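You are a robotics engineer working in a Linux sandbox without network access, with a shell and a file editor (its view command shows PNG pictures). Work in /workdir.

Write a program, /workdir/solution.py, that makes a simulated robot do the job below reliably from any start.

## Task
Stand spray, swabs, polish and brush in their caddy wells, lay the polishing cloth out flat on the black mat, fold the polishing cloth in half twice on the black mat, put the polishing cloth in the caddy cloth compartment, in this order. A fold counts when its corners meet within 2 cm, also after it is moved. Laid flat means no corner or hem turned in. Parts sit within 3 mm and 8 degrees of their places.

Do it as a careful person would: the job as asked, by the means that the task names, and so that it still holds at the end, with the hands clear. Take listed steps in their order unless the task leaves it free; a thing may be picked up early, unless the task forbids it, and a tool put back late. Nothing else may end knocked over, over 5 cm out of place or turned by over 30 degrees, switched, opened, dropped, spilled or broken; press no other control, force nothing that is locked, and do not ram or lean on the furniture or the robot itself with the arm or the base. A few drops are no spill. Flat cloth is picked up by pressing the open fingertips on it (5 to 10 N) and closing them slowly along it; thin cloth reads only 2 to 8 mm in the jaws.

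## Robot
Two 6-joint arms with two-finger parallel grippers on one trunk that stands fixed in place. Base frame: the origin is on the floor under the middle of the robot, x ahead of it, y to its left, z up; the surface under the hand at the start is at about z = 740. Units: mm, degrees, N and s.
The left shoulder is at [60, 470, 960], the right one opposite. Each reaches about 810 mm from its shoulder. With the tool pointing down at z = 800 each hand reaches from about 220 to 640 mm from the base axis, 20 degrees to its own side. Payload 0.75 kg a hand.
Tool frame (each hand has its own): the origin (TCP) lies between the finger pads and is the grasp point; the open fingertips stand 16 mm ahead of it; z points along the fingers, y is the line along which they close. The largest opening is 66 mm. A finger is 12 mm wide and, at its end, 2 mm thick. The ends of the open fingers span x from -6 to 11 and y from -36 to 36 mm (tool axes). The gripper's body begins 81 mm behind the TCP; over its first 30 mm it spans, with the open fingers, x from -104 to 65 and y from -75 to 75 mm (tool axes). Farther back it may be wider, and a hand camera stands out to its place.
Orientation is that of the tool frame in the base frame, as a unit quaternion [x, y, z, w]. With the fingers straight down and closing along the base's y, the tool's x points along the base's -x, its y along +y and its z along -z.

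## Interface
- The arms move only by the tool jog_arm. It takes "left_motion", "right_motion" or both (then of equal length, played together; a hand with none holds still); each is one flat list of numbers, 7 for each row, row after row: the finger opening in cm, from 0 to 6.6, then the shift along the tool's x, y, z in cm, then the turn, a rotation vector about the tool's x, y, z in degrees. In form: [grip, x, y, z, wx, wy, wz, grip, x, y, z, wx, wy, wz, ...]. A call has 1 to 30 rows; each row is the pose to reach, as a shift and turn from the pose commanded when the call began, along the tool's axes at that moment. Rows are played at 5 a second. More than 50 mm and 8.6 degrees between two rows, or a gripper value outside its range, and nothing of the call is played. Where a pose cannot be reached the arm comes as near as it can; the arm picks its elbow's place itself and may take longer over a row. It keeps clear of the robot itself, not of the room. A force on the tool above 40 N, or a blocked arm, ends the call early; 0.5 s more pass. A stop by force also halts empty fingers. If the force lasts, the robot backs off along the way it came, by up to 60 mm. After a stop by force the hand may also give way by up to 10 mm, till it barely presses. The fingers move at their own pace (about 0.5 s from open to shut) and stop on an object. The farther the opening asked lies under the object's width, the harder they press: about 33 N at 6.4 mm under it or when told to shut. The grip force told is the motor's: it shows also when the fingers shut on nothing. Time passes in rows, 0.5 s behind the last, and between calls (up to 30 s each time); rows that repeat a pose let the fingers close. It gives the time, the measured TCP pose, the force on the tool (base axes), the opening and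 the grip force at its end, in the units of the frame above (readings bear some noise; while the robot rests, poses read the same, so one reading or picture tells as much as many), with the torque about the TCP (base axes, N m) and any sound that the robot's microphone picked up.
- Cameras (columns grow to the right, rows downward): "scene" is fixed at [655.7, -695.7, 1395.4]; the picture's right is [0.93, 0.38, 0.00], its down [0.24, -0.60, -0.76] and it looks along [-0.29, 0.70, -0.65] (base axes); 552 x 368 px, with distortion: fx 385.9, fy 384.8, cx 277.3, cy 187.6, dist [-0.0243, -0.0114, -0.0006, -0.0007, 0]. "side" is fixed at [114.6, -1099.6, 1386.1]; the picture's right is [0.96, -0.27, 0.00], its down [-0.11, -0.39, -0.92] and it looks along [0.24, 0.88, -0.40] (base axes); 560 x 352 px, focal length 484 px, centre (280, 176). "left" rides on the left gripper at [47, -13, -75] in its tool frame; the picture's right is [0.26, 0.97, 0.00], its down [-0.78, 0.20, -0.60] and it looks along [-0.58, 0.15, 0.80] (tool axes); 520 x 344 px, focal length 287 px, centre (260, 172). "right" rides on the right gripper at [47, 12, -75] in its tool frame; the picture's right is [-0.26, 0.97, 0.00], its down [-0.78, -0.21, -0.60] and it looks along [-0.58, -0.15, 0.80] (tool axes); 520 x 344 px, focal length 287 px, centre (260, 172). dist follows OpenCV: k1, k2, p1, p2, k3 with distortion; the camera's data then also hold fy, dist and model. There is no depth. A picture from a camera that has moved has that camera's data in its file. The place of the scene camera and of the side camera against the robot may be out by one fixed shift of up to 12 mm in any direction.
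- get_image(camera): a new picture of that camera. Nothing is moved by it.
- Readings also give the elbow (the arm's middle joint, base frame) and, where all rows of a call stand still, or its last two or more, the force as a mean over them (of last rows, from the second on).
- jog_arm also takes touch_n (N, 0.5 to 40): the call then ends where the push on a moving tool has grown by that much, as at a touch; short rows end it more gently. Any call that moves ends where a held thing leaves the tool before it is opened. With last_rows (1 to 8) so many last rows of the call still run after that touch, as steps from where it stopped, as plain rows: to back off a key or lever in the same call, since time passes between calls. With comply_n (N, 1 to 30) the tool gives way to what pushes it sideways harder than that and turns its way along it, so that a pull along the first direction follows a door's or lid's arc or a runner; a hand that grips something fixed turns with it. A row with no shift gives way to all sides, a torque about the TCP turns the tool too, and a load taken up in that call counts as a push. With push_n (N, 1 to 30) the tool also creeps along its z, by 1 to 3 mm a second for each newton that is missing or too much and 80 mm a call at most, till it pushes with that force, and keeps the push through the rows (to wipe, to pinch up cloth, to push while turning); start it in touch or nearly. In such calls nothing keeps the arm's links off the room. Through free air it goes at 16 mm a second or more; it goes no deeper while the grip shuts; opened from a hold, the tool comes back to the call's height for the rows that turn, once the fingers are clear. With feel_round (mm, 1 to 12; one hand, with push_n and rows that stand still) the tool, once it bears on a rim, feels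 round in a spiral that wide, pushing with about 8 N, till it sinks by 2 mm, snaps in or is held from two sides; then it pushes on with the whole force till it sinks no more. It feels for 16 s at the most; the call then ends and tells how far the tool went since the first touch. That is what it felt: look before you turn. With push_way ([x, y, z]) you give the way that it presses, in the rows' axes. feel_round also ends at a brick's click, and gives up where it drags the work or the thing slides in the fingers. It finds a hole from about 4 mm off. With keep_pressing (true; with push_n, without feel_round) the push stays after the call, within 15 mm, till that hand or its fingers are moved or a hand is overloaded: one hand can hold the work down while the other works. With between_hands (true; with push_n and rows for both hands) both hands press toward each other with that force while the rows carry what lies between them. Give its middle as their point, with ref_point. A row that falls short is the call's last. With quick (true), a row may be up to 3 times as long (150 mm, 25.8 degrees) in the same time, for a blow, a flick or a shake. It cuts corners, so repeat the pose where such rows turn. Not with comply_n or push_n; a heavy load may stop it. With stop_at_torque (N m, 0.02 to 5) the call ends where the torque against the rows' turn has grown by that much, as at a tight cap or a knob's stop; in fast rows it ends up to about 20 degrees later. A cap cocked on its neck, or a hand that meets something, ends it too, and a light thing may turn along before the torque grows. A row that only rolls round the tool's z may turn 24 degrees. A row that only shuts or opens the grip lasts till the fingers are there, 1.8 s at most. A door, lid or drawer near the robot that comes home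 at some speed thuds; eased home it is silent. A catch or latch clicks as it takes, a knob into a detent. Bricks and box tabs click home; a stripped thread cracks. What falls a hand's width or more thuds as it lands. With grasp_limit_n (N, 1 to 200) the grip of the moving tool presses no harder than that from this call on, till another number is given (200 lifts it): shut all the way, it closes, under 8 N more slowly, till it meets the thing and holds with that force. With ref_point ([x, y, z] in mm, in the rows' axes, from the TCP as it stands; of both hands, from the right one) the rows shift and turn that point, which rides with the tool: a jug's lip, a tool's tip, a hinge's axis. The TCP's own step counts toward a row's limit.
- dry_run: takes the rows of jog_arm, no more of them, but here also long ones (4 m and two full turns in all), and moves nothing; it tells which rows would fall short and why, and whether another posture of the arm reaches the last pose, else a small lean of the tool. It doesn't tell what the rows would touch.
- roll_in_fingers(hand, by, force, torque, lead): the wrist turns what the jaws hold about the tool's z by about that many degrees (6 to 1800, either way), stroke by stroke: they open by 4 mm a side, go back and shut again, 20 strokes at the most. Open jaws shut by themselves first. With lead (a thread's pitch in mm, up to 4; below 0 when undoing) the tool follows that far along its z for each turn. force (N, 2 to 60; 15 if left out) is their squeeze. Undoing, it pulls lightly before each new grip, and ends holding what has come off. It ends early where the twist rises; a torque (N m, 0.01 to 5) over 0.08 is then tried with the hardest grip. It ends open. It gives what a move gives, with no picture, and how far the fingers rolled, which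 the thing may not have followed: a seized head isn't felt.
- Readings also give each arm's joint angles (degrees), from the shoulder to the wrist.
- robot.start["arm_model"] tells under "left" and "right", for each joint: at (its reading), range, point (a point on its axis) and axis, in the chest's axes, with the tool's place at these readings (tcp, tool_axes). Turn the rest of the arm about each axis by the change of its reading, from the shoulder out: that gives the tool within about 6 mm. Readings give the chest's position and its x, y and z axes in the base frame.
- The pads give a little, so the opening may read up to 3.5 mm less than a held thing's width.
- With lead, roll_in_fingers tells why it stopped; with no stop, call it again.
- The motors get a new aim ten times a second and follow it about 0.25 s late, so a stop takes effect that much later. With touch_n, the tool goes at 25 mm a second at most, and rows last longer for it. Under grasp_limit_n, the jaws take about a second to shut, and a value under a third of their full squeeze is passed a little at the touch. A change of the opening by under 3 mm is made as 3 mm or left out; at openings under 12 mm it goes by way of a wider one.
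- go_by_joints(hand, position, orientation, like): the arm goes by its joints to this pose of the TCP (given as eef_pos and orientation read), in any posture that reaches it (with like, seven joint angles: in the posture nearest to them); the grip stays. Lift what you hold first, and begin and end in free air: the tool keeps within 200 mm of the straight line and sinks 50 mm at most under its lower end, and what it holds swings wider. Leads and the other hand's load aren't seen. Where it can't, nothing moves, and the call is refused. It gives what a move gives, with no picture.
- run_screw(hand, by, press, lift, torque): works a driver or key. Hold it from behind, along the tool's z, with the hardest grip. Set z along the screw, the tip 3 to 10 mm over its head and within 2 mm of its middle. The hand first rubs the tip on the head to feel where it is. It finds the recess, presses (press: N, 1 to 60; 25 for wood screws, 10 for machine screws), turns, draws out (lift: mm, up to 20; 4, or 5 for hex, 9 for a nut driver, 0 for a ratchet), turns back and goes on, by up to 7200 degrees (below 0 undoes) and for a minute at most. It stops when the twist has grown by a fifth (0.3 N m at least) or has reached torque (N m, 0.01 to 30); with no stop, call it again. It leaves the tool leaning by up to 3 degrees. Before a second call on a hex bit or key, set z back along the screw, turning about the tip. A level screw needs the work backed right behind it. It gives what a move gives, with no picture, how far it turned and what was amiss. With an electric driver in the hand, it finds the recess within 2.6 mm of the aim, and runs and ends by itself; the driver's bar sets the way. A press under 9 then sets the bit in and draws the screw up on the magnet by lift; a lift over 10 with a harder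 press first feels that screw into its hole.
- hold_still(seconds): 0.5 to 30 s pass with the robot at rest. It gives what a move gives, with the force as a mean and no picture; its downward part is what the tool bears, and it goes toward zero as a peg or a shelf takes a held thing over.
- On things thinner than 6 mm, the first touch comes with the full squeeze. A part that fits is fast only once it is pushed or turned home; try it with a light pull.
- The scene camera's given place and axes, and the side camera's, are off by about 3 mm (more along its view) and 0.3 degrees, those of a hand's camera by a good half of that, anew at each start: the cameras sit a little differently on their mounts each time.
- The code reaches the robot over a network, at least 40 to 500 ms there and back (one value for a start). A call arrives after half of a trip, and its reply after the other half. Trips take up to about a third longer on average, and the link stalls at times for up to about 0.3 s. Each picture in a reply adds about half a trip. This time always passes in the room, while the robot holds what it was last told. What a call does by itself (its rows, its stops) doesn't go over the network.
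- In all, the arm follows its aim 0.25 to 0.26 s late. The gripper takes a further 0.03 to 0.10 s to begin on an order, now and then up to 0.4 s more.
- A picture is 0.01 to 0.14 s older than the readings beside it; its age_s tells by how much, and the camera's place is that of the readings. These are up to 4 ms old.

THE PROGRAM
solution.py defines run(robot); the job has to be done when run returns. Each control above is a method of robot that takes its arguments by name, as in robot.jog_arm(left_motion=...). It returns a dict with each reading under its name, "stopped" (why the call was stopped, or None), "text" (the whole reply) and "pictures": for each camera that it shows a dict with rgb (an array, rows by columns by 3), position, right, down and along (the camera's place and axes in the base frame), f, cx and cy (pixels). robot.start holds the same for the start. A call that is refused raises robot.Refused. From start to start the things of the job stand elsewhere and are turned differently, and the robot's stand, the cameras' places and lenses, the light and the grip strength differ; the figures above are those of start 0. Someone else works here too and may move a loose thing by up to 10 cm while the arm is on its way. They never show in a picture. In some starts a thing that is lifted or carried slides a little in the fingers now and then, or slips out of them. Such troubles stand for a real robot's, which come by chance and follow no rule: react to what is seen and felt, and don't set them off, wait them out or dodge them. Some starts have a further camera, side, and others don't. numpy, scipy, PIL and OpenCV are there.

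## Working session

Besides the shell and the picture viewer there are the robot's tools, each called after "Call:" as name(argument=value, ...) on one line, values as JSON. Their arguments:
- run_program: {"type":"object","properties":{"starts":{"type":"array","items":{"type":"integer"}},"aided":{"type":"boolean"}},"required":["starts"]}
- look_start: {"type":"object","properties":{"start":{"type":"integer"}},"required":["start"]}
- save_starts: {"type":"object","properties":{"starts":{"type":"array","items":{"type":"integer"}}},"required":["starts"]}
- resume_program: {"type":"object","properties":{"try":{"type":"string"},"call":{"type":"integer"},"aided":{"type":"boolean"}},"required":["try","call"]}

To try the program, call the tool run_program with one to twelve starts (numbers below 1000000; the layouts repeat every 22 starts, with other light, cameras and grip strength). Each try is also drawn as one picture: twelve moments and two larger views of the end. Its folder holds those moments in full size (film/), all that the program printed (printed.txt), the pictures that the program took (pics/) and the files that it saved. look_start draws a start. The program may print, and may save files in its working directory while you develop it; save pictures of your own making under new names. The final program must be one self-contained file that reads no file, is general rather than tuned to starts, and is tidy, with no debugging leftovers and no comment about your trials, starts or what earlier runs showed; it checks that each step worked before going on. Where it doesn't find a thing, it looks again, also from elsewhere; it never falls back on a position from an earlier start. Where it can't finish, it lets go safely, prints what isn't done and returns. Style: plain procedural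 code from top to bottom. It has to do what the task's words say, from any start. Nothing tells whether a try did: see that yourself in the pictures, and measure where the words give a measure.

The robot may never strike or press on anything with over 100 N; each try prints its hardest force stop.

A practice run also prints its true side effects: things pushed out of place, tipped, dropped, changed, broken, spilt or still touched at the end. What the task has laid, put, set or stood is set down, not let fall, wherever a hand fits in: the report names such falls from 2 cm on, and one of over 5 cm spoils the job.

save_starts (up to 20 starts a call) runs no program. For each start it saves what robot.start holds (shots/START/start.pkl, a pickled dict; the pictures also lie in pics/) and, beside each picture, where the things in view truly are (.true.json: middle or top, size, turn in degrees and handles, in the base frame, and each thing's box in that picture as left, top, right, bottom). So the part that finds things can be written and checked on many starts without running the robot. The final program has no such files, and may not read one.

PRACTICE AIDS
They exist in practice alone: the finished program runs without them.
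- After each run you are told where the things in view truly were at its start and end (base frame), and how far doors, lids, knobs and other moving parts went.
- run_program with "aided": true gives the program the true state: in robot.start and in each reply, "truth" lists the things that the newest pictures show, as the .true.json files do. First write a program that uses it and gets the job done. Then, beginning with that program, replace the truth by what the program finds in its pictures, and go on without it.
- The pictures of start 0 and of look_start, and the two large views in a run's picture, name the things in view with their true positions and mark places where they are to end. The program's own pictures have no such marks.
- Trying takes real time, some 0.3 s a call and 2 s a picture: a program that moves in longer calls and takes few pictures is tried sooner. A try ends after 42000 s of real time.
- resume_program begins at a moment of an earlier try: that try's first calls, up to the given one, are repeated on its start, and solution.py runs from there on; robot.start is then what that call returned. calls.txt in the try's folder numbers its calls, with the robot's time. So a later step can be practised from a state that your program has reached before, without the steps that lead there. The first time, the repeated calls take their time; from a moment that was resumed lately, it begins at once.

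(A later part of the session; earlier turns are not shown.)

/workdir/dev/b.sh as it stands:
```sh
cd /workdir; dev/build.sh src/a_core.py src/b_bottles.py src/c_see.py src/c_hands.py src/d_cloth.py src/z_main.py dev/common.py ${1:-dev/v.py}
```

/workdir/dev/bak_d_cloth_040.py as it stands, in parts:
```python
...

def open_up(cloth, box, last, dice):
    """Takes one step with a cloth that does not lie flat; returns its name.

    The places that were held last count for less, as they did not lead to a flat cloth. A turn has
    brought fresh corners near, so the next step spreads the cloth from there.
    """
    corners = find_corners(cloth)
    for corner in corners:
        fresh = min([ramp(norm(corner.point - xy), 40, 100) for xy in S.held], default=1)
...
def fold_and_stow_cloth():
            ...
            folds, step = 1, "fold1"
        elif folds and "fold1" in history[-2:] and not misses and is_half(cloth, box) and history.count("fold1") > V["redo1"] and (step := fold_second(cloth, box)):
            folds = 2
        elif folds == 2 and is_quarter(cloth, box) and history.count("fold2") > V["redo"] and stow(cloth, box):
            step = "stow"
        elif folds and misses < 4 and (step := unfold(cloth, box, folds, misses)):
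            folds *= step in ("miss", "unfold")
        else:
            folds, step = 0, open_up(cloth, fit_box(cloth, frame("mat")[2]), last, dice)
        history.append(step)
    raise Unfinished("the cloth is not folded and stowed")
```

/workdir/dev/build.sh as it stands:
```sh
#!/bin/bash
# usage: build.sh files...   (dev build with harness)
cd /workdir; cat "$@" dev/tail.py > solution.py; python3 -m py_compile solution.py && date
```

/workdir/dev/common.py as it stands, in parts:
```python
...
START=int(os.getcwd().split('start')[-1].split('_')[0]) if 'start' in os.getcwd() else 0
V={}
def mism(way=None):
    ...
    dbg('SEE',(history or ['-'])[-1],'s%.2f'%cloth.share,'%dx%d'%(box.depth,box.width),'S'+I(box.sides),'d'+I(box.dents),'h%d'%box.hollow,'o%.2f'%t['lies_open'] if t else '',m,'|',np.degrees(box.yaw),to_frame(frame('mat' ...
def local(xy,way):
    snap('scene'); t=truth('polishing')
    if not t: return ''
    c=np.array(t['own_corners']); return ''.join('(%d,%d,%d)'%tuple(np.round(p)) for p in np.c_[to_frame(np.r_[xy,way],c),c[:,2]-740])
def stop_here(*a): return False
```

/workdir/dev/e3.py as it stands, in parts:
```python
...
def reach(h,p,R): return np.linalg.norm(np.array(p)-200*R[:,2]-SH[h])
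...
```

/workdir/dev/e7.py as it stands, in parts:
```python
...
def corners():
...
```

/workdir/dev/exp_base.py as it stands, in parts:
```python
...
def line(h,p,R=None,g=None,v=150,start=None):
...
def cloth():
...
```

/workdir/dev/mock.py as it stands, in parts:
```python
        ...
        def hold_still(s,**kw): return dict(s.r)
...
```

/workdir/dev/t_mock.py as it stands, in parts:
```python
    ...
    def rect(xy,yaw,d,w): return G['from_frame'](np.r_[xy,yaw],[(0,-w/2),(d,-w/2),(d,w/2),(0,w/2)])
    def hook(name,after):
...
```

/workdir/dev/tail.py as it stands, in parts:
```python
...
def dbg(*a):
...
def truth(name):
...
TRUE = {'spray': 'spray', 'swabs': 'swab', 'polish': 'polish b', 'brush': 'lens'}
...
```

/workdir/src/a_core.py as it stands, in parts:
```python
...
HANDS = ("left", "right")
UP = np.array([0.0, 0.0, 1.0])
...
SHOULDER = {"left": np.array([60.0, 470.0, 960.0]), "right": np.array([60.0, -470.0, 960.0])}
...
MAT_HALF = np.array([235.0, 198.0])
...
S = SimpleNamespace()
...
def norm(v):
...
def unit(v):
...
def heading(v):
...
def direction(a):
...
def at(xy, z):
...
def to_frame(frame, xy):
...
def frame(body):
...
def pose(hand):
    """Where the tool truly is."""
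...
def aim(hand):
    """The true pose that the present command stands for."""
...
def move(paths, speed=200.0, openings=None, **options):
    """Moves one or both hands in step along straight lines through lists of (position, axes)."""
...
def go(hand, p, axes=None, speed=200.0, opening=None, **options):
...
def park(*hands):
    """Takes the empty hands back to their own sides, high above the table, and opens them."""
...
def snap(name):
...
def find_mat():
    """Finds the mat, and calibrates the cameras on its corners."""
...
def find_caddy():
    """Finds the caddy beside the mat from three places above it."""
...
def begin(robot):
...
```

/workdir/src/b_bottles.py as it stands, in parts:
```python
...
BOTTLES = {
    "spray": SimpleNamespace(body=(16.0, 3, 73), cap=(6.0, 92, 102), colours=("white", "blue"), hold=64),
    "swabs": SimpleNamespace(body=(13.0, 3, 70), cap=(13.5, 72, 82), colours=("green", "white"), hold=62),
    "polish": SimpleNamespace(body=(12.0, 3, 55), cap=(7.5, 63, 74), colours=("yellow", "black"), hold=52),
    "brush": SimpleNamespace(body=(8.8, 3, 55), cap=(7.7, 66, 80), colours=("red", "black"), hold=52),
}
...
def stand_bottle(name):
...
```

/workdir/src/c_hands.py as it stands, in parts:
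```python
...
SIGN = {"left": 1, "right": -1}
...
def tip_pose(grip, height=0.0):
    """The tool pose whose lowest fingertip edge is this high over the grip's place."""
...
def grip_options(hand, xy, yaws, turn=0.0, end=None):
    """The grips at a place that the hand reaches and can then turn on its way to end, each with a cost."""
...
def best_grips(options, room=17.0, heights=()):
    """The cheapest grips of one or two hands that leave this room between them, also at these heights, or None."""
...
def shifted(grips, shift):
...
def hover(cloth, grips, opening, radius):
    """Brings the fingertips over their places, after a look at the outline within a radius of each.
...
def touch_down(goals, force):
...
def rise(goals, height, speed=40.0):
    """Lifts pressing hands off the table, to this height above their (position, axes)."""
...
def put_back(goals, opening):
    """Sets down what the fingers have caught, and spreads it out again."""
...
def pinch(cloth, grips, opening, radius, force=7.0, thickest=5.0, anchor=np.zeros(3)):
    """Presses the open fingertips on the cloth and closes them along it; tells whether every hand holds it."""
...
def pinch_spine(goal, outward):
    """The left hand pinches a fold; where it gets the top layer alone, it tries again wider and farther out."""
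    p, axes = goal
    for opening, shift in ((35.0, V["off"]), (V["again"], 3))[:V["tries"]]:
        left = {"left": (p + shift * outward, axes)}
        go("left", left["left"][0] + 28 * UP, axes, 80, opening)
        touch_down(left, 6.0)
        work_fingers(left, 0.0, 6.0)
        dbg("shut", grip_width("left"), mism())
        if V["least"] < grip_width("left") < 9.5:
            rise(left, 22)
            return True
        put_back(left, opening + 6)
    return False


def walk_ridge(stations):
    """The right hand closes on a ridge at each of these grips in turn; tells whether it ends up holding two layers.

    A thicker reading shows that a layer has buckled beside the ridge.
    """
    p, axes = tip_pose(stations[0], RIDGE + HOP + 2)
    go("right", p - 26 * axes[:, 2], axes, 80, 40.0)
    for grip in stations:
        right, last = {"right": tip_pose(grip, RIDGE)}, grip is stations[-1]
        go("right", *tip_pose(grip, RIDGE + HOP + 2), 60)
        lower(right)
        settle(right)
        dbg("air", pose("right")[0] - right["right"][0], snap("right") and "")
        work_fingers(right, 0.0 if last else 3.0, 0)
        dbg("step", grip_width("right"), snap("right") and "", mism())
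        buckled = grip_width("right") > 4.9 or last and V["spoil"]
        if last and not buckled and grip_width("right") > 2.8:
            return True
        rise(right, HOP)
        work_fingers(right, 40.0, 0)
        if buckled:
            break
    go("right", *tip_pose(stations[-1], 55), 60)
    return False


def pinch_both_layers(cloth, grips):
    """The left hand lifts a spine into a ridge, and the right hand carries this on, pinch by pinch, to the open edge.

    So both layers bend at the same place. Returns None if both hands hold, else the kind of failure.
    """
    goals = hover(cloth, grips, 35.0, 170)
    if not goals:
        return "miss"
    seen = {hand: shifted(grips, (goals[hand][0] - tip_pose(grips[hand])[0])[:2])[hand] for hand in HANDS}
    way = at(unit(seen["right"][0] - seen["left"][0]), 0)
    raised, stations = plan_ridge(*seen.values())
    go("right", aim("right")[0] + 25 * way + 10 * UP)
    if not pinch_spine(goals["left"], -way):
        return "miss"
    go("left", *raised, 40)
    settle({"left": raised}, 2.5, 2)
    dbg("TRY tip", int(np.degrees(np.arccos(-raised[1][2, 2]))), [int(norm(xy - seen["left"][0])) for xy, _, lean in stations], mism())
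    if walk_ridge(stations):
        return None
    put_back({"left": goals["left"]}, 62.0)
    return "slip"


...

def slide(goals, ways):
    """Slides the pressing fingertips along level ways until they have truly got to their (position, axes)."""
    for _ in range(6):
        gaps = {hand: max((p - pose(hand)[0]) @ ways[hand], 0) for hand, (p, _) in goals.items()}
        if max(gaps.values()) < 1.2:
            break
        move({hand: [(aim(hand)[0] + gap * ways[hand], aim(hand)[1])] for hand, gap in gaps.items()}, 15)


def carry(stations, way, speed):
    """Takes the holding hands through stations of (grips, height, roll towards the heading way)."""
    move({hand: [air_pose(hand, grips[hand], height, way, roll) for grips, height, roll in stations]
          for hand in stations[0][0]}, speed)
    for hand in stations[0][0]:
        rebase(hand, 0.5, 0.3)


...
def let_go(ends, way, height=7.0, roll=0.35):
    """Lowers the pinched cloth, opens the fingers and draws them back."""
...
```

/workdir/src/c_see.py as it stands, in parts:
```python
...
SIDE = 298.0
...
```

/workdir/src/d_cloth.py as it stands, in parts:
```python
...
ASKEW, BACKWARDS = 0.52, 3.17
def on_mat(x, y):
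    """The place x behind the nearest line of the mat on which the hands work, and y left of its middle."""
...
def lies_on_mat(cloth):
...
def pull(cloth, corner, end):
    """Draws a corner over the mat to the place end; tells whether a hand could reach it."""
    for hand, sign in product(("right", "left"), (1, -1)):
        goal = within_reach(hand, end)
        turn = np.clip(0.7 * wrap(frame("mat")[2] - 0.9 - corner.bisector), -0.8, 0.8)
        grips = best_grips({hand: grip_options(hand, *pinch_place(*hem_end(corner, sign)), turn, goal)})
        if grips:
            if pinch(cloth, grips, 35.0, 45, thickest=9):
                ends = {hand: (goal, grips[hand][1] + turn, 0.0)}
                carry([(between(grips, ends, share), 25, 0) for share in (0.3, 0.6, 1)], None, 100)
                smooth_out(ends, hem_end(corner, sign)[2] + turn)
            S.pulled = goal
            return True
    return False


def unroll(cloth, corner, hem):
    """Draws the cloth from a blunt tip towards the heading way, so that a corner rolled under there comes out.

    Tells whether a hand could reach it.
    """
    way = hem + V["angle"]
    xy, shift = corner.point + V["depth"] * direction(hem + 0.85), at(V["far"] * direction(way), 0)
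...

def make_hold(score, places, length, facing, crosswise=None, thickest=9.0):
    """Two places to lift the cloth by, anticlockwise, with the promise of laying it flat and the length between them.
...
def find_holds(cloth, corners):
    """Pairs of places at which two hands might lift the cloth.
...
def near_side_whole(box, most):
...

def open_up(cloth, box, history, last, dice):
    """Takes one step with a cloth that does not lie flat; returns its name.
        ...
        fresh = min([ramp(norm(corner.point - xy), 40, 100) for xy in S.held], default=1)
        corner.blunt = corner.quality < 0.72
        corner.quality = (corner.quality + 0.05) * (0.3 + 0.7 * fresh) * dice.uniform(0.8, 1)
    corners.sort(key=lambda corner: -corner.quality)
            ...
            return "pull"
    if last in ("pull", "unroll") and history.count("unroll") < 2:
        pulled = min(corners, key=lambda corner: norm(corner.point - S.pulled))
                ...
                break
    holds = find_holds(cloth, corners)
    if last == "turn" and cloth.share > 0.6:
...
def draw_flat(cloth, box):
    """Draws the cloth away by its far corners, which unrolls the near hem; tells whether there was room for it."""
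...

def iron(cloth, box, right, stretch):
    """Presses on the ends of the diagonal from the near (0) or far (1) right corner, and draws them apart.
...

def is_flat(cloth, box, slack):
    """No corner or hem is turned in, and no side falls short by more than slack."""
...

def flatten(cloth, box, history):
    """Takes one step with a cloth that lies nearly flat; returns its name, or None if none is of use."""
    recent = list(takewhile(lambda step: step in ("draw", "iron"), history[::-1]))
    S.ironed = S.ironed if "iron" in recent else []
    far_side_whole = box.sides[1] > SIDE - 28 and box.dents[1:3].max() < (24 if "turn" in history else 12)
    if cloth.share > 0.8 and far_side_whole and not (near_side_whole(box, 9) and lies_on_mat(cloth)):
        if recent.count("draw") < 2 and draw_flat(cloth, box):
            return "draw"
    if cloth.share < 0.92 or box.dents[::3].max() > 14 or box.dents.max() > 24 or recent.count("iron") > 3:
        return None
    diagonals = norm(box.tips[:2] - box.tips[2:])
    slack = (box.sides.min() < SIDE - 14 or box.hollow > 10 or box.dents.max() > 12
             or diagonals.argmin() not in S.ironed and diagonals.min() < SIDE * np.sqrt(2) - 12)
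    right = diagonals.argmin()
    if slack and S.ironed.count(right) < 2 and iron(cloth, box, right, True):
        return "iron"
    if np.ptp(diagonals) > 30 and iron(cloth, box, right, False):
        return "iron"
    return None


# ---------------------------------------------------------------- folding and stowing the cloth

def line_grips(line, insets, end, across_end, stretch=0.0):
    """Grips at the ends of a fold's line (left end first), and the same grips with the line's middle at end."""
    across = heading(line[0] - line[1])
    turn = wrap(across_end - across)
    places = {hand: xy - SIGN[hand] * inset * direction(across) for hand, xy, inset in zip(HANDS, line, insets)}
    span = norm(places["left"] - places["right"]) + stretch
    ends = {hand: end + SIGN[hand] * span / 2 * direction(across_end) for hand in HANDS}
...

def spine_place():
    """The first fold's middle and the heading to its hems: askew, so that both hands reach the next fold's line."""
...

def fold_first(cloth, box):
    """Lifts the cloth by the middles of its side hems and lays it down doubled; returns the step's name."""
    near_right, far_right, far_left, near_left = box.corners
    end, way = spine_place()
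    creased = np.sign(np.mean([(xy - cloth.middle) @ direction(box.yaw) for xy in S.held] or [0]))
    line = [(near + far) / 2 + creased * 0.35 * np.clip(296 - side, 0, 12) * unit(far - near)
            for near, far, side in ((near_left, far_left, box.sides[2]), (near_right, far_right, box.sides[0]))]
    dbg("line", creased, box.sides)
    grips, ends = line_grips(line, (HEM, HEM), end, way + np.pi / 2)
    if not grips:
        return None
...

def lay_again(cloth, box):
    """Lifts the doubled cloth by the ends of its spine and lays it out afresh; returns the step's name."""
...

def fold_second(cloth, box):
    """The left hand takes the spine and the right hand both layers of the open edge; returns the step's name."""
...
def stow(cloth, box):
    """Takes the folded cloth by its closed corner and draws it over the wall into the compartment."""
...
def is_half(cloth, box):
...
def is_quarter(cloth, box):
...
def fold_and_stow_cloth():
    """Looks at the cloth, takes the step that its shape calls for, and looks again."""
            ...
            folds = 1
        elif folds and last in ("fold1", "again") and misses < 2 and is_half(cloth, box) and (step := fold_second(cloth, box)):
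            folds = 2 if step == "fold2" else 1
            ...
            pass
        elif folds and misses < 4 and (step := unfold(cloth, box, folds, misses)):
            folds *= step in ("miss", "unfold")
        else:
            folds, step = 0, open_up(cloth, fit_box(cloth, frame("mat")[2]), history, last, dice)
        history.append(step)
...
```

```bash
cd /workdir; for f in a_core b_bottles c_see c_hands d_cloth z_main; do cp src/$f.py dev/bak_${f}_042.py; done
python3 - <<'E'
import re
p='src/d_cloth.py'; s=open(p).read()
def cut(s,a,b,new=''):
    i=s.index(a); j=s.index(b,i); return s[:i]+new+s[j:]
s=cut(s,'def unroll(','def make_hold(')
s=s.replace('            S.pulled = goal\n','')
s=s.replace('        corner.blunt = corner.quality < 0.72\n','')
s=cut(s,'    if last in ("pull", "unroll")','    holds = find_holds(')
s=s.replace('def open_up(cloth, box, history, last, dice):','def open_up(cloth, box, last, dice):').replace('[2]), history, last, dice)','[2]), last, dice)')
s=cut(s,'def iron(','def is_flat(','''def iron(cloth, near, far):
    """Takes out the creases between a near corner and the one opposite; tells whether the hands reach them."""
    pulls = [(near, 22 + max(SIDE * np.sqrt(2) - 20 - norm(far - near), 0)), (far, 22)]
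    return stretch(cloth, sorted(pulls, key=lambda pull: -pull[0][1]), 9)


def untuck(cloth, corner, depth):
    """Brings out a corner that is turned under by depth; returns the step's name, or None if it is out of reach.

    A hand holds the cloth level just behind the flap, so that this hangs down, and brushes it back over the mat.
    """
    inward = heading(cloth.edge[norm(cloth.edge - corner) < depth + 4].mean(0) - corner)
    U = V["untuck"][0]; V["untuck"] = V["untuck"][1:] + [U]
    xy = corner + (2 * depth + U["inner"]) * direction(inward)
    for hand in sorted(HANDS, key=lambda hand: norm(xy - SHOULDER[hand][:2])):
        if grips := best_grips({hand: grip_options(hand, xy, [inward + np.pi / 2, inward - np.pi / 2])}):
            dbg("TRY untuck", U["name"], hand, int(depth), int(np.degrees(inward)), local(xy, inward, corner))
            if not pinch(cloth, grips, 35.0, 110, U.get("force", 7.0), thickest=9):
                return "miss"
            for shift, height, roll in U["path"]:
                ends = shifted(grips, shift * direction(inward))
                carry([(ends, height, roll)], inward + np.pi, 40)
                dbg("TRY at", int(np.degrees(np.arccos(-pose(hand)[1][2, 2]))), local(ends[hand][0], inward, corner), snap(hand) and "")
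            let_go(ends, inward + np.pi)
            S.corner = corner
            return "untuck"
    return None


''')
s=cut(s,'def flatten(','# ---------------------------------------------------------------- folding','''def flatten(cloth, box, history):
    """Takes one step with a cloth that lies nearly flat; returns its name, or None if none is of use."""
    recent = list(takewhile(lambda step: step in ("draw", "iron", "untuck", "miss"), history[::-1]))
    S.ironed = S.ironed if "iron" in recent else []
    if recent[:1] == ["untuck"]:
        near = cloth.edge[norm(cloth.edge - S.corner).argmin()]
        if iron(cloth, near, box.tips[norm(box.tips - near).argmax()]):
            return "iron"
    far_side_whole = box.sides[1] > SIDE - 28 and box.dents[1:3].max() < (24 if "turn" in history else 12)
    side = 3 * box.dents[::3].argmax()
    tucked = cloth.share > 0.93 and box.hollow < 14 and 12 < box.dents[side] < 45 and "draw" in recent
    if tucked and recent.count("untuck") + recent.count("miss") < 3 and (step := untuck(cloth, box.corners[side], box.dents[side])):
        return step
    if cloth.share > 0.8 and far_side_whole and not (near_side_whole(box, 9) and lies_on_mat(cloth)):
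        if recent.count("draw") < 2 and draw_flat(cloth, box):
            return "draw"
    if cloth.share < 0.92 or box.dents[::3].max() > 14 or box.dents.max() > 24 or len(S.ironed) > 3:
        return None
    diagonals = norm(box.tips[:2] - box.tips[2:])
    side = 3 * diagonals.argmin()
    slack = (box.sides.min() < SIDE - 14 or box.hollow > 10 or box.dents.max() > 12
             or side not in S.ironed and diagonals.min() < SIDE * np.sqrt(2) - 12)
    if slack and S.ironed.count(side) < 2 and iron(cloth, box.tips[side], box.tips[side - 2]):
        S.ironed.append(side)
        return "iron"
    return None


''')
s=cut(s,'def spine_place(','def fold_first(')
s=s.replace('''    """Lifts the cloth by the middles of its side hems and lays it down doubled; returns the step's name."""
    near_right, far_right, far_left, near_left = box.corners
    end, way = spine_place()
''','''    """Lifts the cloth by the middles of its side hems and lays it down doubled; returns the step's name.

    It is laid askew, so that both hands reach the next fold's line.
    """
    near_right, far_right, far_left, near_left = box.corners
    way = frame("mat")[2] - ASKEW
    middle = on_mat(np.clip(410 - on_mat(0, 0)[0], 135, 150), np.clip(-50 - frame("mat")[1], -24, -12))
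    end = middle - SIDE / 4 * direction(way)
''')
s=cut(s,'def lay_again(','def fold_second(','''def straighten(cloth, box):
    """Draws the ends of the doubled cloth apart; tells whether the hands reach them."""
    across, along = to_frame(np.r_[cloth.middle, box.yaw], cloth.edge).T
    ends = [cloth.edge[(SIGN[hand] * along - 2 * np.abs(across - V["line"])).argmax()] for hand in HANDS]
    return stretch(cloth, [(end, (SIDE - norm(ends[0] - ends[1])) / 2 + 16) for end in ends], 20)


''')
s=cut(s,'        elif folds and last in ("fold1", "again")','        elif folds and misses < 4','''        elif folds and last in ("fold1", "straighten") and misses < 3 and is_half(cloth, box) and (step := fold_second(cloth, box)):
            folds = 2 if step == "fold2" else 1
            V.update(V["then"])
        elif last in ("fold2", "stow") and is_quarter(cloth, box) and stow(cloth, box):
            step = "stow"
        elif folds == 1 and (last == "slip" or box.width < 284 and last != "straighten") and straighten(cloth, box):
            step = "straighten"
''')
open(p,'w').write(s)
p='src/c_hands.py'; s=open(p).read()
s=cut(s,'def slide(','def carry(','''def stretch(cloth, pulls, inset):
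    """Presses the shut fingertips inside two places of the outline, and draws them apart till the cloth is taut.

    pulls holds the place and the distance for each hand. Tells whether the hands reach them.
    """
    out, options, shifts = unit(pulls[0][0] - pulls[1][0]), {}, {}
    for hand, (place, distance) in zip(HANDS, pulls):
        xy, shifts[hand] = place - inset * SIGN[hand] * out, distance * SIGN[hand] * at(out, 0)
        ends = grip_options(hand, xy + shifts[hand][:2], [heading(xy - SHOULDER[hand][:2])])
        options[hand] = [(cost, (xy, *grip[1:])) for cost, grip in ends[:2]]
    grips = best_grips(options)
    if goals := grips and hover(cloth, grips, 0.0, 60):
        touch_down(goals, 8.0)
        move({hand: [(aim(hand)[0] + shifts[hand], aim(hand)[1])] for hand in HANDS}, 12)
        S.reading = S.robot.hold_still(seconds=2)
        dbg("ironed", [(int(norm(shifts[hand])), int((pose(hand)[0] - goals[hand][0]) @ unit(shifts[hand]))) for hand in HANDS], mism())
        if V["back"]:
            move({hand: [(aim(hand)[0] - V["back"] * unit(shifts[hand]), aim(hand)[1])] for hand in HANDS}, 20)
            dbg("ironed", [int((pose(hand)[0] - goals[hand][0]) @ unit(shifts[hand])) for hand in HANDS], mism())
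        rise({hand: (p + shifts[hand] - V["back"] * unit(shifts[hand]), axes) for hand, (p, axes) in goals.items()}, 28, 20)
    return bool(grips)


''')
s=s.replace('((35.0, V["off"]), (V["again"], 3))[:V["tries"]]','V["spine"]')
open(p,'w').write(s)
p='dev/common.py'; s=open(p).read()
s=cut(s,'def local(','def stop_here','''def local(xy,way,near):
    snap('scene'); t=truth('polishing')
    if not t: return ''
    c=np.array(t['own_corners']); c=c[norm(c[:,:2]-near).argmin()]; return '(%d,%d,%d)'%(*np.round(to_frame(np.r_[xy,way],c)),c[2]-740)
''')
open(p,'w').write(s)
E
cat > dev/v.py <<'E'
A=[305,306,327,328,349,350]
B=[728,737,750,759,772,781]
STARTS=A+B
U1=dict(name='a',inner=16,path=((0,50,0.7),(15,32,0.7),(35,23,0.7),(55,14,0.6)))
U2=dict(name='b',inner=8,path=((-10,55,0.9),(5,34,0.9),(28,24,0.85),(50,16,0.75)))
U3=dict(name='c',inner=16,path=((-20,60,0.35),(0,42,0.35),(25,28,0.35),(50,14,0.35)))
def variant(k):
    then=dict(spine=((35.0,3),(35.0,5),(50.0,4)),least=2.95,spoil=0)
    V.update(then,steps=16,then=then,line=0,back=(0,10,16)[k//2%3],untuck=[[U1,U2,U3],[U2,U3,U1],[U3,U1,U2]][k//2%3])
    if k>=6: V.update(spine=((35.0,-8),),least=0.7,spoil=1,line=(0,20)[k%2])
    dbg('variant',dict(back=V['back'],line=V['line']))
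def stop_here(history,cloth,box):
    return history[-1:] in (['fold2'],) or len(_LOG)>500
def run(robot):
    begin(robot); variant(STARTS.index(START))
    park(*HANDS); find_mat(); find_caddy(); snap('scene')
    near={n:truth(TRUE[n]) and (np.abs(to_frame(frame('mat'),truth(TRUE[n])['centre']))<MAT_HALF+45).all() for n in BOTTLES}
    for n in BOTTLES:
        if near[n]: stand_bottle(n)
    fold_and_stow_cloth()
E
cat dev/m.sh; cat dev/mock*.py | head -70
```

```text
cd /workdir; sh dev/b.sh $V >/dev/null; sed -i "s/^STARTS=/STARTS=[$(echo $@ | tr ' ' ,)]+/" solution.py; python dev/t_mock.py $@ 2>&1 | cut -c1-170 | head -${H:-40}; sh dev/b.sh $V
"""offline kinematic check of solution.py: perfect arms, scripted vision"""
import pickle,json,sys,os,numpy as np
def setup(G,st):
    start=pickle.load(open(f'/workdir/shots/{st%22}/start.pkl','rb')); R=G['Rotation']
    T={}
    for c in ('scene','left','right'):
        t=json.load(open(f'/workdir/shots/{st%22}/pics/000_{c}.true.json'))
        for a in (t if isinstance(t,list) else t['things']): T[a['name']]=a
    class M:
        Refused=Exception
        def __init__(s):
            s.start=start; s.r=dict(start,stopped=None,pictures={}); s.P={h:(np.array(start[h+'_eef_pos']),R.from_quat(start[h+'_orientation']).as_matrix()) for h in G['HANDS']}; s.n=0; s.q={}; s.seen=set()
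        def jog_arm(s,**kw):
            s.n+=1; rows={h:np.reshape(kw[h+'_motion'],(-1,7)) for h in s.P if h+'_motion' in kw}; P0=dict(s.P); warn=set()
            for i in range(len(next(iter(rows.values())))):
                for h in rows:
                    r=rows[h][i]; p,a=P0[h]; p,a=p+a@r[1:4]*10,a@G['rot'](np.radians(r[4:]))
                    if np.linalg.norm(p-s.P[h][0])>50 or np.linalg.norm(G['rotvec'](a@s.P[h][1].T))>0.15: warn.add('step '+h)
                    s.P[h]=(p,a); q=np.degrees(G['inverse'](h,p,a)); d=np.linalg.norm(p-200*a[:,2]-G['SHOULDER'][h])
                    if (p-200*a[:,2])[0]<218 and abs((p-200*a[:,2])[1])<300 and (p-200*a[:,2])[2]<1045: warn.add('trunk '+h)
                    if d>600 or q[1]>69 or not 4<q[4]<125 or abs(q[5])>172 or (h in s.q and np.abs(q-s.q[h]).max()>40): warn.add(f'{h} d{d//20*20} q{(q//20*20).astype(int)}')
                    s.q[h]=q; qq=q*[-1,1,1,-1,1,-1] if h=='left' else q
                    s.r.update({h+'_eef_pos':list(p),h+'_orientation':list(R.from_matrix(a).as_quat()),h+'_joint angles':[qq[0],qq[1],0,*qq[2:]],h+'_grip_width':max(r[0]*10,3.5)})
                if G['hand_gap'](*s.P.values())<19: warn.add('hands close %d'%(G['hand_gap'](*s.P.values())//2*2))
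            s.r['time_s']+=0.2*(i+1)+0.5
            if warn and not warn<=s.seen: s.seen|=warn; print('  call',s.n,sorted(warn)[:3],[f.lineno for f in __import__('traceback').extract_stack()[:-1] if f.filename=='sol'])
            return dict(s.r)
        def hold_still(s,**kw): return dict(s.r)
    return M(),T
```

```bash
cd /workdir; cat dev/t_mock.py | cut -c1-330
```

```text
"""offline check of the cloth stage: perfect arms, drawn pictures, scripted cloth"""
exec(open('dev/mock.py').read())
import cv2,time,traceback
OUT={}
for s,n,lo,edge,*_ in pickle.load(open('view/corners.pkl','rb')): OUT.setdefault(int(s),[]).append(edge)
CAM={'left':([47,-13,-75],[0.26,0.97,0],[-0.78,0.2,-0.6],[-0.58,0.15,0.8]),'right':([47,12,-75],[-0.26,0.97,0],[-0.78,-0.21,-0.6],[-0.58,-0.15,0.8])}
for st in [int(a) for a in sys.argv[1:]] or [0,2,3,9,11,17,20]:
    os.getcwd=lambda:f'start{st}'
    G={}; exec(compile(open('/workdir/solution.py').read(),'sol','exec'),G); m,T=setup(G,st); S=G['S']; print('==',st); t0=time.time()
    W={'poly':OUT.get(st,OUT[0])[0]}
    def fm(): t=T['black mat']; S.x[30:33]=[*t['top'][:2],np.radians(t['yaw']+90)]; S.x[33:36]=[*G['from_frame'](S.x[30:33],(0,345)),S.x[32]]
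    def get_image(camera):
        pic=dict(m.start['pictures'][camera])
        if camera in CAM:
            p,a=m.P[camera]; pic.update(position=p+a@CAM[camera][0],**{k:a@v for k,v in zip(('right','down','along'),CAM[camera][1:])})
        v=G['make_view'](camera,pic); im=np.full(pic['rgb'].shape,70,np.uint8); poly=W['poly']
        poly=np.concatenate([np.linspace(a,b,8) for a,b in zip(poly,np.roll(poly,-1,0))])
        cv2.fillPoly(im,[np.int32(G['project'](v,G['at'](poly,742)).clip(-5000,5000)*16)],(110,180,240),shift=4); pic['rgb']=im
        return {'pictures':{camera:pic}}
    m.get_image=get_image
    def rect(xy,yaw,d,w): return G['from_frame'](np.r_[xy,yaw],[(0,-w/2),(d,-w/2),(d,w/2),(0,w/2)])
    def hook(name,after):
        f=G[name]
        def g(*a,**k):
            r=f(*a,**k); after(r,*a); return r
        G[name]=g
    def laid(r,grips,ends,way,path,*a):
        mid=np.mean([e[0] for e in ends.values()],0); L=path[0][0]
        print('   laid',L,*[np.r_[g[0],np.degrees(g[1:])].astype(int).tolist() for g in grips.values()])
        W['poly']=rect(mid-6*G['direction'](way),way,*(((286,149) if np.linalg.norm(ends['left'][0]-ends['right'][0])<200 else (272,296) if len(G['_OUT'])%2 else (286,296)) if L>300 else (149,149) if len(ends)==1 or np.linalg.norm(ends['left'][0]-ends['right'][0])<200 else (149,297)))
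    hook('drag_lay',laid)
    hook('stow',lambda r,*a:(print('   stow',r,[o for o in G['_OUT'] if 'route' in o][-1][8:]),W.update(poly=rect(G['from_frame'](S.x[33:36],(-75,-40)),S.x[35],150,150))))
    hook('pull',lambda r,*a:r and (print('   pull'),W.update(poly=OUT.get(st,OUT[0])[1])))
    hook('draw_flat',lambda r,*a:r and (print('   draw',end=''),W.update(poly=rect(G['on_mat'](25,15),S.x[32],297,297))))
    hook('iron',lambda r,c,b,*a:print('   iron',r,*a,end=''))
    G.update(calibrate=lambda v:v,find_mat=fm,tcloth=lambda:0,truth=lambda n:None,mism=lambda *a:'',local=lambda *a:'',find_caddy=lambda:0,stand_bottle=lambda n:0,checkpoint=lambda *a,**k:0)
    m.r['text']=''
    try: G['_run'](m)
    except Exception as e: print('  EXC',repr(e),[f.lineno for f in traceback.extract_tb(e.__traceback__)])
    print('   t',int(m.r['time_s']),'calls',m.n,'cpu',int(time.time()-t0)); open('view/mock.txt','w').write('\n'.join(G['_OUT']))
if os.environ.get('SHOW'):
    W['poly']=rect(G['on_mat'](25,15),S.x[32],297,297); cl=G['see_cloth'](); print(cl.share,len(cl.unseen),len(cl.views))
    cv2.imwrite('view/a.png',np.hstack([(v.rgb*(0.5+0.5*v.free[...,None]))[::2,::2,::-1] for v in cl.views[:4]]))
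```

```bash
cd /workdir; python3 - <<'E'
p='dev/t_mock.py'; s=open(p).read()
s=s.replace("""    hook('draw_flat',lambda r,*a:r and (print('   draw',end=''),W.update(poly=rect(G['on_mat'](25,15),S.x[32],297,297))))
    hook('iron',lambda r,c,b,*a:print('   iron',r,*a,end=''))
""","""    def shape(p): return G['from_frame'](np.r_[G['on_mat'](50,G['best_y']()),S.x[32]],p)
    sq=[(0,-148),(297,-148),(297,148)]
    hook('draw_flat',lambda r,*a:r and (print('   draw',end=''),W.update(poly=shape(sq+[(35,148),(0,100)]))))
    hook('untuck',lambda r,*a:(print('   untuck',r,[o[o.index('TRY')+4:] for o in G['_OUT'] if 'TRY' in o][-5:]),W.update(poly=shape(sq+[(120,148),(35,113),(0,30)]))))
    hook('iron',lambda r,*a:(print('   iron',r,end=''),W.update(poly=shape(sq+[(0,148)]))))
    hook('straighten',lambda r,*a:(print('   straighten',r),W.update(poly=W['half'])))
    hook('fold_second',lambda r,*a:r=='slip' and W.update(half=W['poly'],poly=W['poly']+0.1*(W['poly'][::-1]-W['poly'])))
""")
open(p,'w').write(s)
E
sh dev/b.sh; python dev/t_mock.py 305 328 349 728 737 2>&1 | cut -c1-200 | head -70
```

```text
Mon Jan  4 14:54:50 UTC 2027
sol:1692: RuntimeWarning: invalid value encountered in arccos
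== 305
   pull
   laid 360 [309, 30, -66, 0] [456, -206, 132, 0]
   draw   untuck untuck ['untuck a left 27 -42 ', 'at 13  ', 'at 11  ', 'at 4  ', 'at 0  ']
   iron True   laid 205 [459, 66, -95, 0] [434, -217, 84, 0]
   laid 190 [336, -51, -34, 24] [440, -122, -34, -4]
   t 385 calls 247 cpu 6
== 328
   pull
   laid 360 [309, 29, -64, 0] [456, -206, 132, 0]
   draw   untuck untuck ['untuck b left 27 -39 ', 'at 13  ', 'at 9  ', 'at 2  ', 'at 2  ']
   iron True   laid 205 [476, 59, -92, 0] [466, -226, 87, 0]
   laid 190 [346, -64, -31, 24] [454, -129, -31, -4]
   t 388 calls 250 cpu 6
== 349
   pull
   laid 360 [309, 30, -66, 0] [456, -206, 132, 0]
   draw   untuck untuck ['untuck c left 27 -42 ', 'at 20  ', 'at 13  ', 'at 6  ', 'at 2  ']
   iron True   laid 205 [459, 66, -95, 0] [434, -217, 84, 0]
   laid 190 [336, -51, -34, 24] [440, -122, -34, -4]
   t 387 calls 248 cpu 6
== 728
   pull
   laid 360 [309, 29, -66, 0] [456, -205, 133, 0]
   draw  EXC ValueError('cannot convert float NaN to integer') [43, 1967, 1880, 1716, 25, 1692]
   t 175 calls 111 cpu 2
== 737
   pull
   laid 360 [308, 30, -65, 0] [456, -206, 132, 0]
   draw   untuck untuck ['untuck a left 27 -39 ', 'at 13  ', 'at 9  ', 'at 4  ', 'at 0  ']
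   iron True   laid 205 [461, 68, -92, 0] [447, -216, 87, 0]
  call 236 ['hands close 6'] [1967, 1884, 1787, 1370, 1257, 1205, 232, 208]
  call 242 ['hands close 10', 'hands close 12', 'hands close 6'] [1967, 1884, 1787, 1370, 1262, 1249, 232, 208]
   straighten True
   laid 190 [343, -53, -32, 24] [449, -121, -32, -4]
   t 504 calls 332 cpu 7
```

```bash
cd /workdir; sed -n '1205p;1249p;1257p;1262p;1370p' solution.py; sed -n 150,300p src/a_core.py
```

```text
        move({hand: [(p + height * slope, axes)] for hand, (p, axes) in goals.items()}, 45 * norm(slope))
    move({hand: [(aim(hand)[0] + height * UP, aim(hand)[1])] for hand in goals}, speed)
    lower(goals)
    rise(goals, 28)
    put_back({"left": goals["left"]}, 62.0)
    at_trunk = x < TRUNK_FRONT and abs(y) < TRUNK_SIDE and z < TRUNK_TOP
    return not at_trunk and q[1] < 66 and 10 < q[4] < 118 and abs(q[3]) < 70 and abs(q[5]) < 160


def offset_pose(hand, q, offsets, p, axes):
    """Carries a pose that rides on the hand along with a change of the joint angles q."""
    (p0, axes0), (p1, axes1) = forward(hand, q), forward(hand, q + offsets)
    turn = axes1 @ axes0.T
    return p1 + turn @ (p - p0), turn @ axes


# ---------------------------------------------------------------- moving the arms

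def joints(hand):
    q = np.radians(S.reading[hand + "_joint angles"])[[0, 1, 3, 4, 5, 6]]
    return q * [-1, 1, 1, -1, 1, -1] if hand == "left" else q


def pose(hand):
    """Where the tool truly is."""
    axes = Rotation.from_quat(S.reading[hand + "_orientation"]).as_matrix()
    return offset_pose(hand, joints(hand), S.x[SLOT[hand]][:6], np.array(S.reading[hand + "_eef_pos"]), axes)


def as_read(hand, p, axes):
    return offset_pose(hand, inverse(hand, p, axes), -S.x[SLOT[hand]][:6], p, axes)


def aim(hand):
    """The true pose that the present command stands for."""
    p, axes = S.command[hand]
    return offset_pose(hand, inverse(hand, p, axes), S.x[SLOT[hand]][:6], p, axes)


def rebase(hand, gain=1.0, turn_gain=0.0):
    """Takes a share of the tool's lag behind its command into the following moves."""
    p, axes = S.command[hand]
    read_axes = Rotation.from_quat(S.reading[hand + "_orientation"]).as_matrix()
    S.command[hand] = (p + gain * (np.array(S.reading[hand + "_eef_pos"]) - p),
                       rot(turn_gain * rotvec(read_axes @ axes.T)) @ axes)


def grip_width(hand):
    return S.reading[hand + "_grip_width"]


def play(rows, **options):
    """Plays rows of (position, axes, opening) for each hand; returns why it stopped, or None."""
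    for first in range(0, max(map(len, rows.values())), 30):
        motions, last = {}, {}
        for hand, poses in rows.items():
            p0, axes0 = S.command[hand]
            motion = []
            for p, axes, opening in poses[first:first + 30]:
                p, axes = as_read(hand, p, axes)
                motion += [opening / 10, *(axes0.T @ (p - p0) / 10), *np.degrees(rotvec(axes0.T @ axes))]
                last[hand] = (p, axes), opening
            motions[hand + "_motion"] = [float(v) for v in motion]
        S.reading = S.robot.jog_arm(**motions, **options)
        for hand in rows:
            S.command[hand], S.opening[hand] = last[hand]
            if S.reading["stopped"]:
                rebase(hand, 1.0, 1.0)
        if S.reading["stopped"]:
            return S.reading["stopped"]
    return None


def move(paths, speed=200.0, openings=None, **options):
    """Moves one or both hands in step along straight lines through lists of (position, axes)."""
    rows = {hand: [] for hand in paths}
    now = {hand: aim(hand) for hand in paths}
    for goals in zip(*paths.values()):
        goals = dict(zip(paths, goals))
        turns = {hand: rotvec(goals[hand][1] @ now[hand][1].T) for hand in paths}
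        count = max(max(norm(goals[hand][0] - now[hand][0]) / (speed / 5), norm(turns[hand]) / 0.125)
                    for hand in paths)
        for hand, (p, axes) in now.items():
            opening = float((openings or {}).get(hand, S.opening[hand]))
            for s in np.linspace(0, 1, int(count) + 2)[1:]:
                rows[hand].append((p + s * (goals[hand][0] - p), rot(s * turns[hand]) @ axes, opening))
        now = goals
    return play(rows, **options)


def go(hand, p, axes=None, speed=200.0, opening=None, **options):
    axes = aim(hand)[1] if axes is None else axes
    openings = None if opening is None else {hand: opening}
    return move({hand: [(np.asarray(p, float), axes)]}, speed, openings, **options)


def settle(goals, tolerance=1.5, tries=4):
    """Works off the joints' friction until each hand is at its (position, axes)."""
    for _ in range(tries):
        if all(norm(pose(hand)[0] - goal[0]) < tolerance for hand, goal in goals.items()):
            break
        for hand in goals:
            rebase(hand, 0.85, 0.5)
        move({hand: [goal] for hand, goal in goals.items()})


def set_grip(hand, opening, rows=3, **options):
    play({hand: [(*aim(hand), opening)] * rows}, **options)


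def travel(hand, p, axes, clear, speed=200.0, opening=None):
    """Goes to a pose by way of the height clear."""
    p0, axes0 = aim(hand)
    path = [(at(p0, clear), axes0)] if p0[2] < clear - 5 else []
    path += [(at(p, clear), axes)] if p[2] < clear - 5 else []
    stopped = move({hand: path + [(p, axes)]}, speed, None if opening is None else {hand: opening})
    if not stopped:
        rebase(hand, 0.4, 0.3)
    return stopped


def park(*hands):
    """Takes the empty hands back to their own sides, high above the table, and opens them."""
    paths = {}
    for hand in hands:
        p, axes = aim(hand)
        side = np.sign(SHOULDER[hand][1])
        inward = at(unit(SHOULDER[hand][:2] - p[:2]), 0) * 25 * (norm(SHOULDER[hand][:2] - p[:2]) > 500)
        paths[hand] = [(at(p + inward, max(p[2], TABLE + 160)), axes),
                       (np.array([330.0, side * 340, TABLE + 290]), tool_axes(-side * 0.45))]
    move(paths, openings={hand: OPEN for hand in hands})


# ---------------------------------------------------------------- cameras

def finger_free(hand, opening, shape):
    """The pixels of a hand camera that its fingers do not cover."""
    a = np.array([263 - 1.45 * opening, 107 - 0.36 * opening])
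    b = np.array([263 + 1.40 * opening, 107 + 0.35 * opening])
    shut = OPEN - opening
    fingers = [[a + [8, -8], [0, np.interp(opening, [40, 66], [104, 84])], [0, 344],
                [56 + 2.9 * shut, 344], a + [9, 30]],
               [b + [0, -9], [520, 208 - 0.27 * shut], [520, 344], [371 - 1.9 * shut, 344], b + [-19, 20]]]
    free = np.ones(shape, np.float32)
    for outline in fingers:
        cv2.fillPoly(free, [np.round(outline).astype(np.int32)], 0)
    return free if hand == "left" else np.ascontiguousarray(free[:, ::-1])


def make_view(name, picture):
    rgb = (picture["rgb"] * S.balance[name]).astype(np.float32)
    mean = rgb.mean(2) + 10
    view = SimpleNamespace(
        name=name, raw=picture["rgb"], rgb=rgb, light=mean, colourful=(rgb.max(2) - rgb.min(2)) / mean,
        warm=(rgb[..., 0] - rgb[..., 2]) / mean, free=np.ones(mean.shape, np.float32),
        f=np.array([picture["f"], picture.get("fy", picture["f"])]),
```

```bash
cd /workdir; python3 - <<'E'
p='src/c_hands.py'; s=open(p).read()
s=s.replace('''    go("right", aim("right")[0] + 25 * way + 10 * UP)
''','''    aside = aim("right")[0] + 25 * way + 10 * UP, aim("right")[1]
    go("right", *aside)
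''')
s=s.replace('''            break
    go("right", *tip_pose(stations[-1], 55), 60)
    return False''','''            break
    return False''')
s=s.replace('''    put_back({"left": goals["left"]}, 62.0)
''','''    move({"right": [(aim("right")[0] + 24 * UP + 8 * way, aim("right")[1]), aside]}, 60)
    put_back({"left": goals["left"]}, 50.0)
''')
open(p,'w').write(s)
p='src/d_cloth.py'; s=open(p).read()
i=s.index('    for hand in sorted(HANDS, key=lambda hand: norm(xy - SHOULDER'); j=s.index('def is_flat')
s=s[:i]+'''    grips = best_grips({"right": grip_options("right", xy, [inward + np.pi / 2, inward - np.pi / 2])})
    if not grips:
        return None
    dbg("TRY untuck", U["name"], int(depth), int(np.degrees(inward)), int(np.degrees(grips["right"][2])), local(xy, inward, corner))
    if not pinch(cloth, grips, 35.0, 110, U.get("force", 7.0), thickest=9):
        return "miss"
    for shift, height, roll in U["path"]:
        ends = shifted(grips, shift * direction(inward))
        carry([(ends, height, roll)], inward + np.pi, 40)
        dbg("TRY at", int(np.degrees(np.arcsin(-pose("right")[1][:2, 2] @ direction(inward)))), local(ends["right"][0], inward, corner), snap("right") and "")
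    let_go(ends, inward + np.pi)
    S.corner = corner
    return "untuck"


'''+s[j:]
open(p,'w').write(s)
E
sh dev/b.sh; python dev/t_mock.py 305 328 349 737 2>&1 | cut -c1-200 | grep -v laid | head -70
```

```text
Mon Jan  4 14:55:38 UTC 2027
== 305
   pull
   draw   untuck untuck ['untuck a 27 -42 4 ', 'at 38  ', 'at 38  ', 'at 38  ', 'at 34  ']
   t 384 calls 247 cpu 7
== 328
   pull
   draw   untuck untuck ['untuck b 27 -39 4 ', 'at 47  ', 'at 41  ', 'at 36  ', 'at 31  ']
   t 387 calls 250 cpu 6
== 349
   pull
   draw   untuck untuck ['untuck c 27 -42 4 ', 'at 20  ', 'at 20  ', 'at 20  ', 'at 20  ']
   t 385 calls 248 cpu 6
== 737
   pull
   draw   untuck untuck ['untuck a 27 -39 4 ', 'at 38  ', 'at 38  ', 'at 36  ', 'at 31  ']
   straighten True
   t 501 calls 330 cpu 8
```

```bash
cd /workdir; sh dev/b.sh
```

```text
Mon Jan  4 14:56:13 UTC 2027
```

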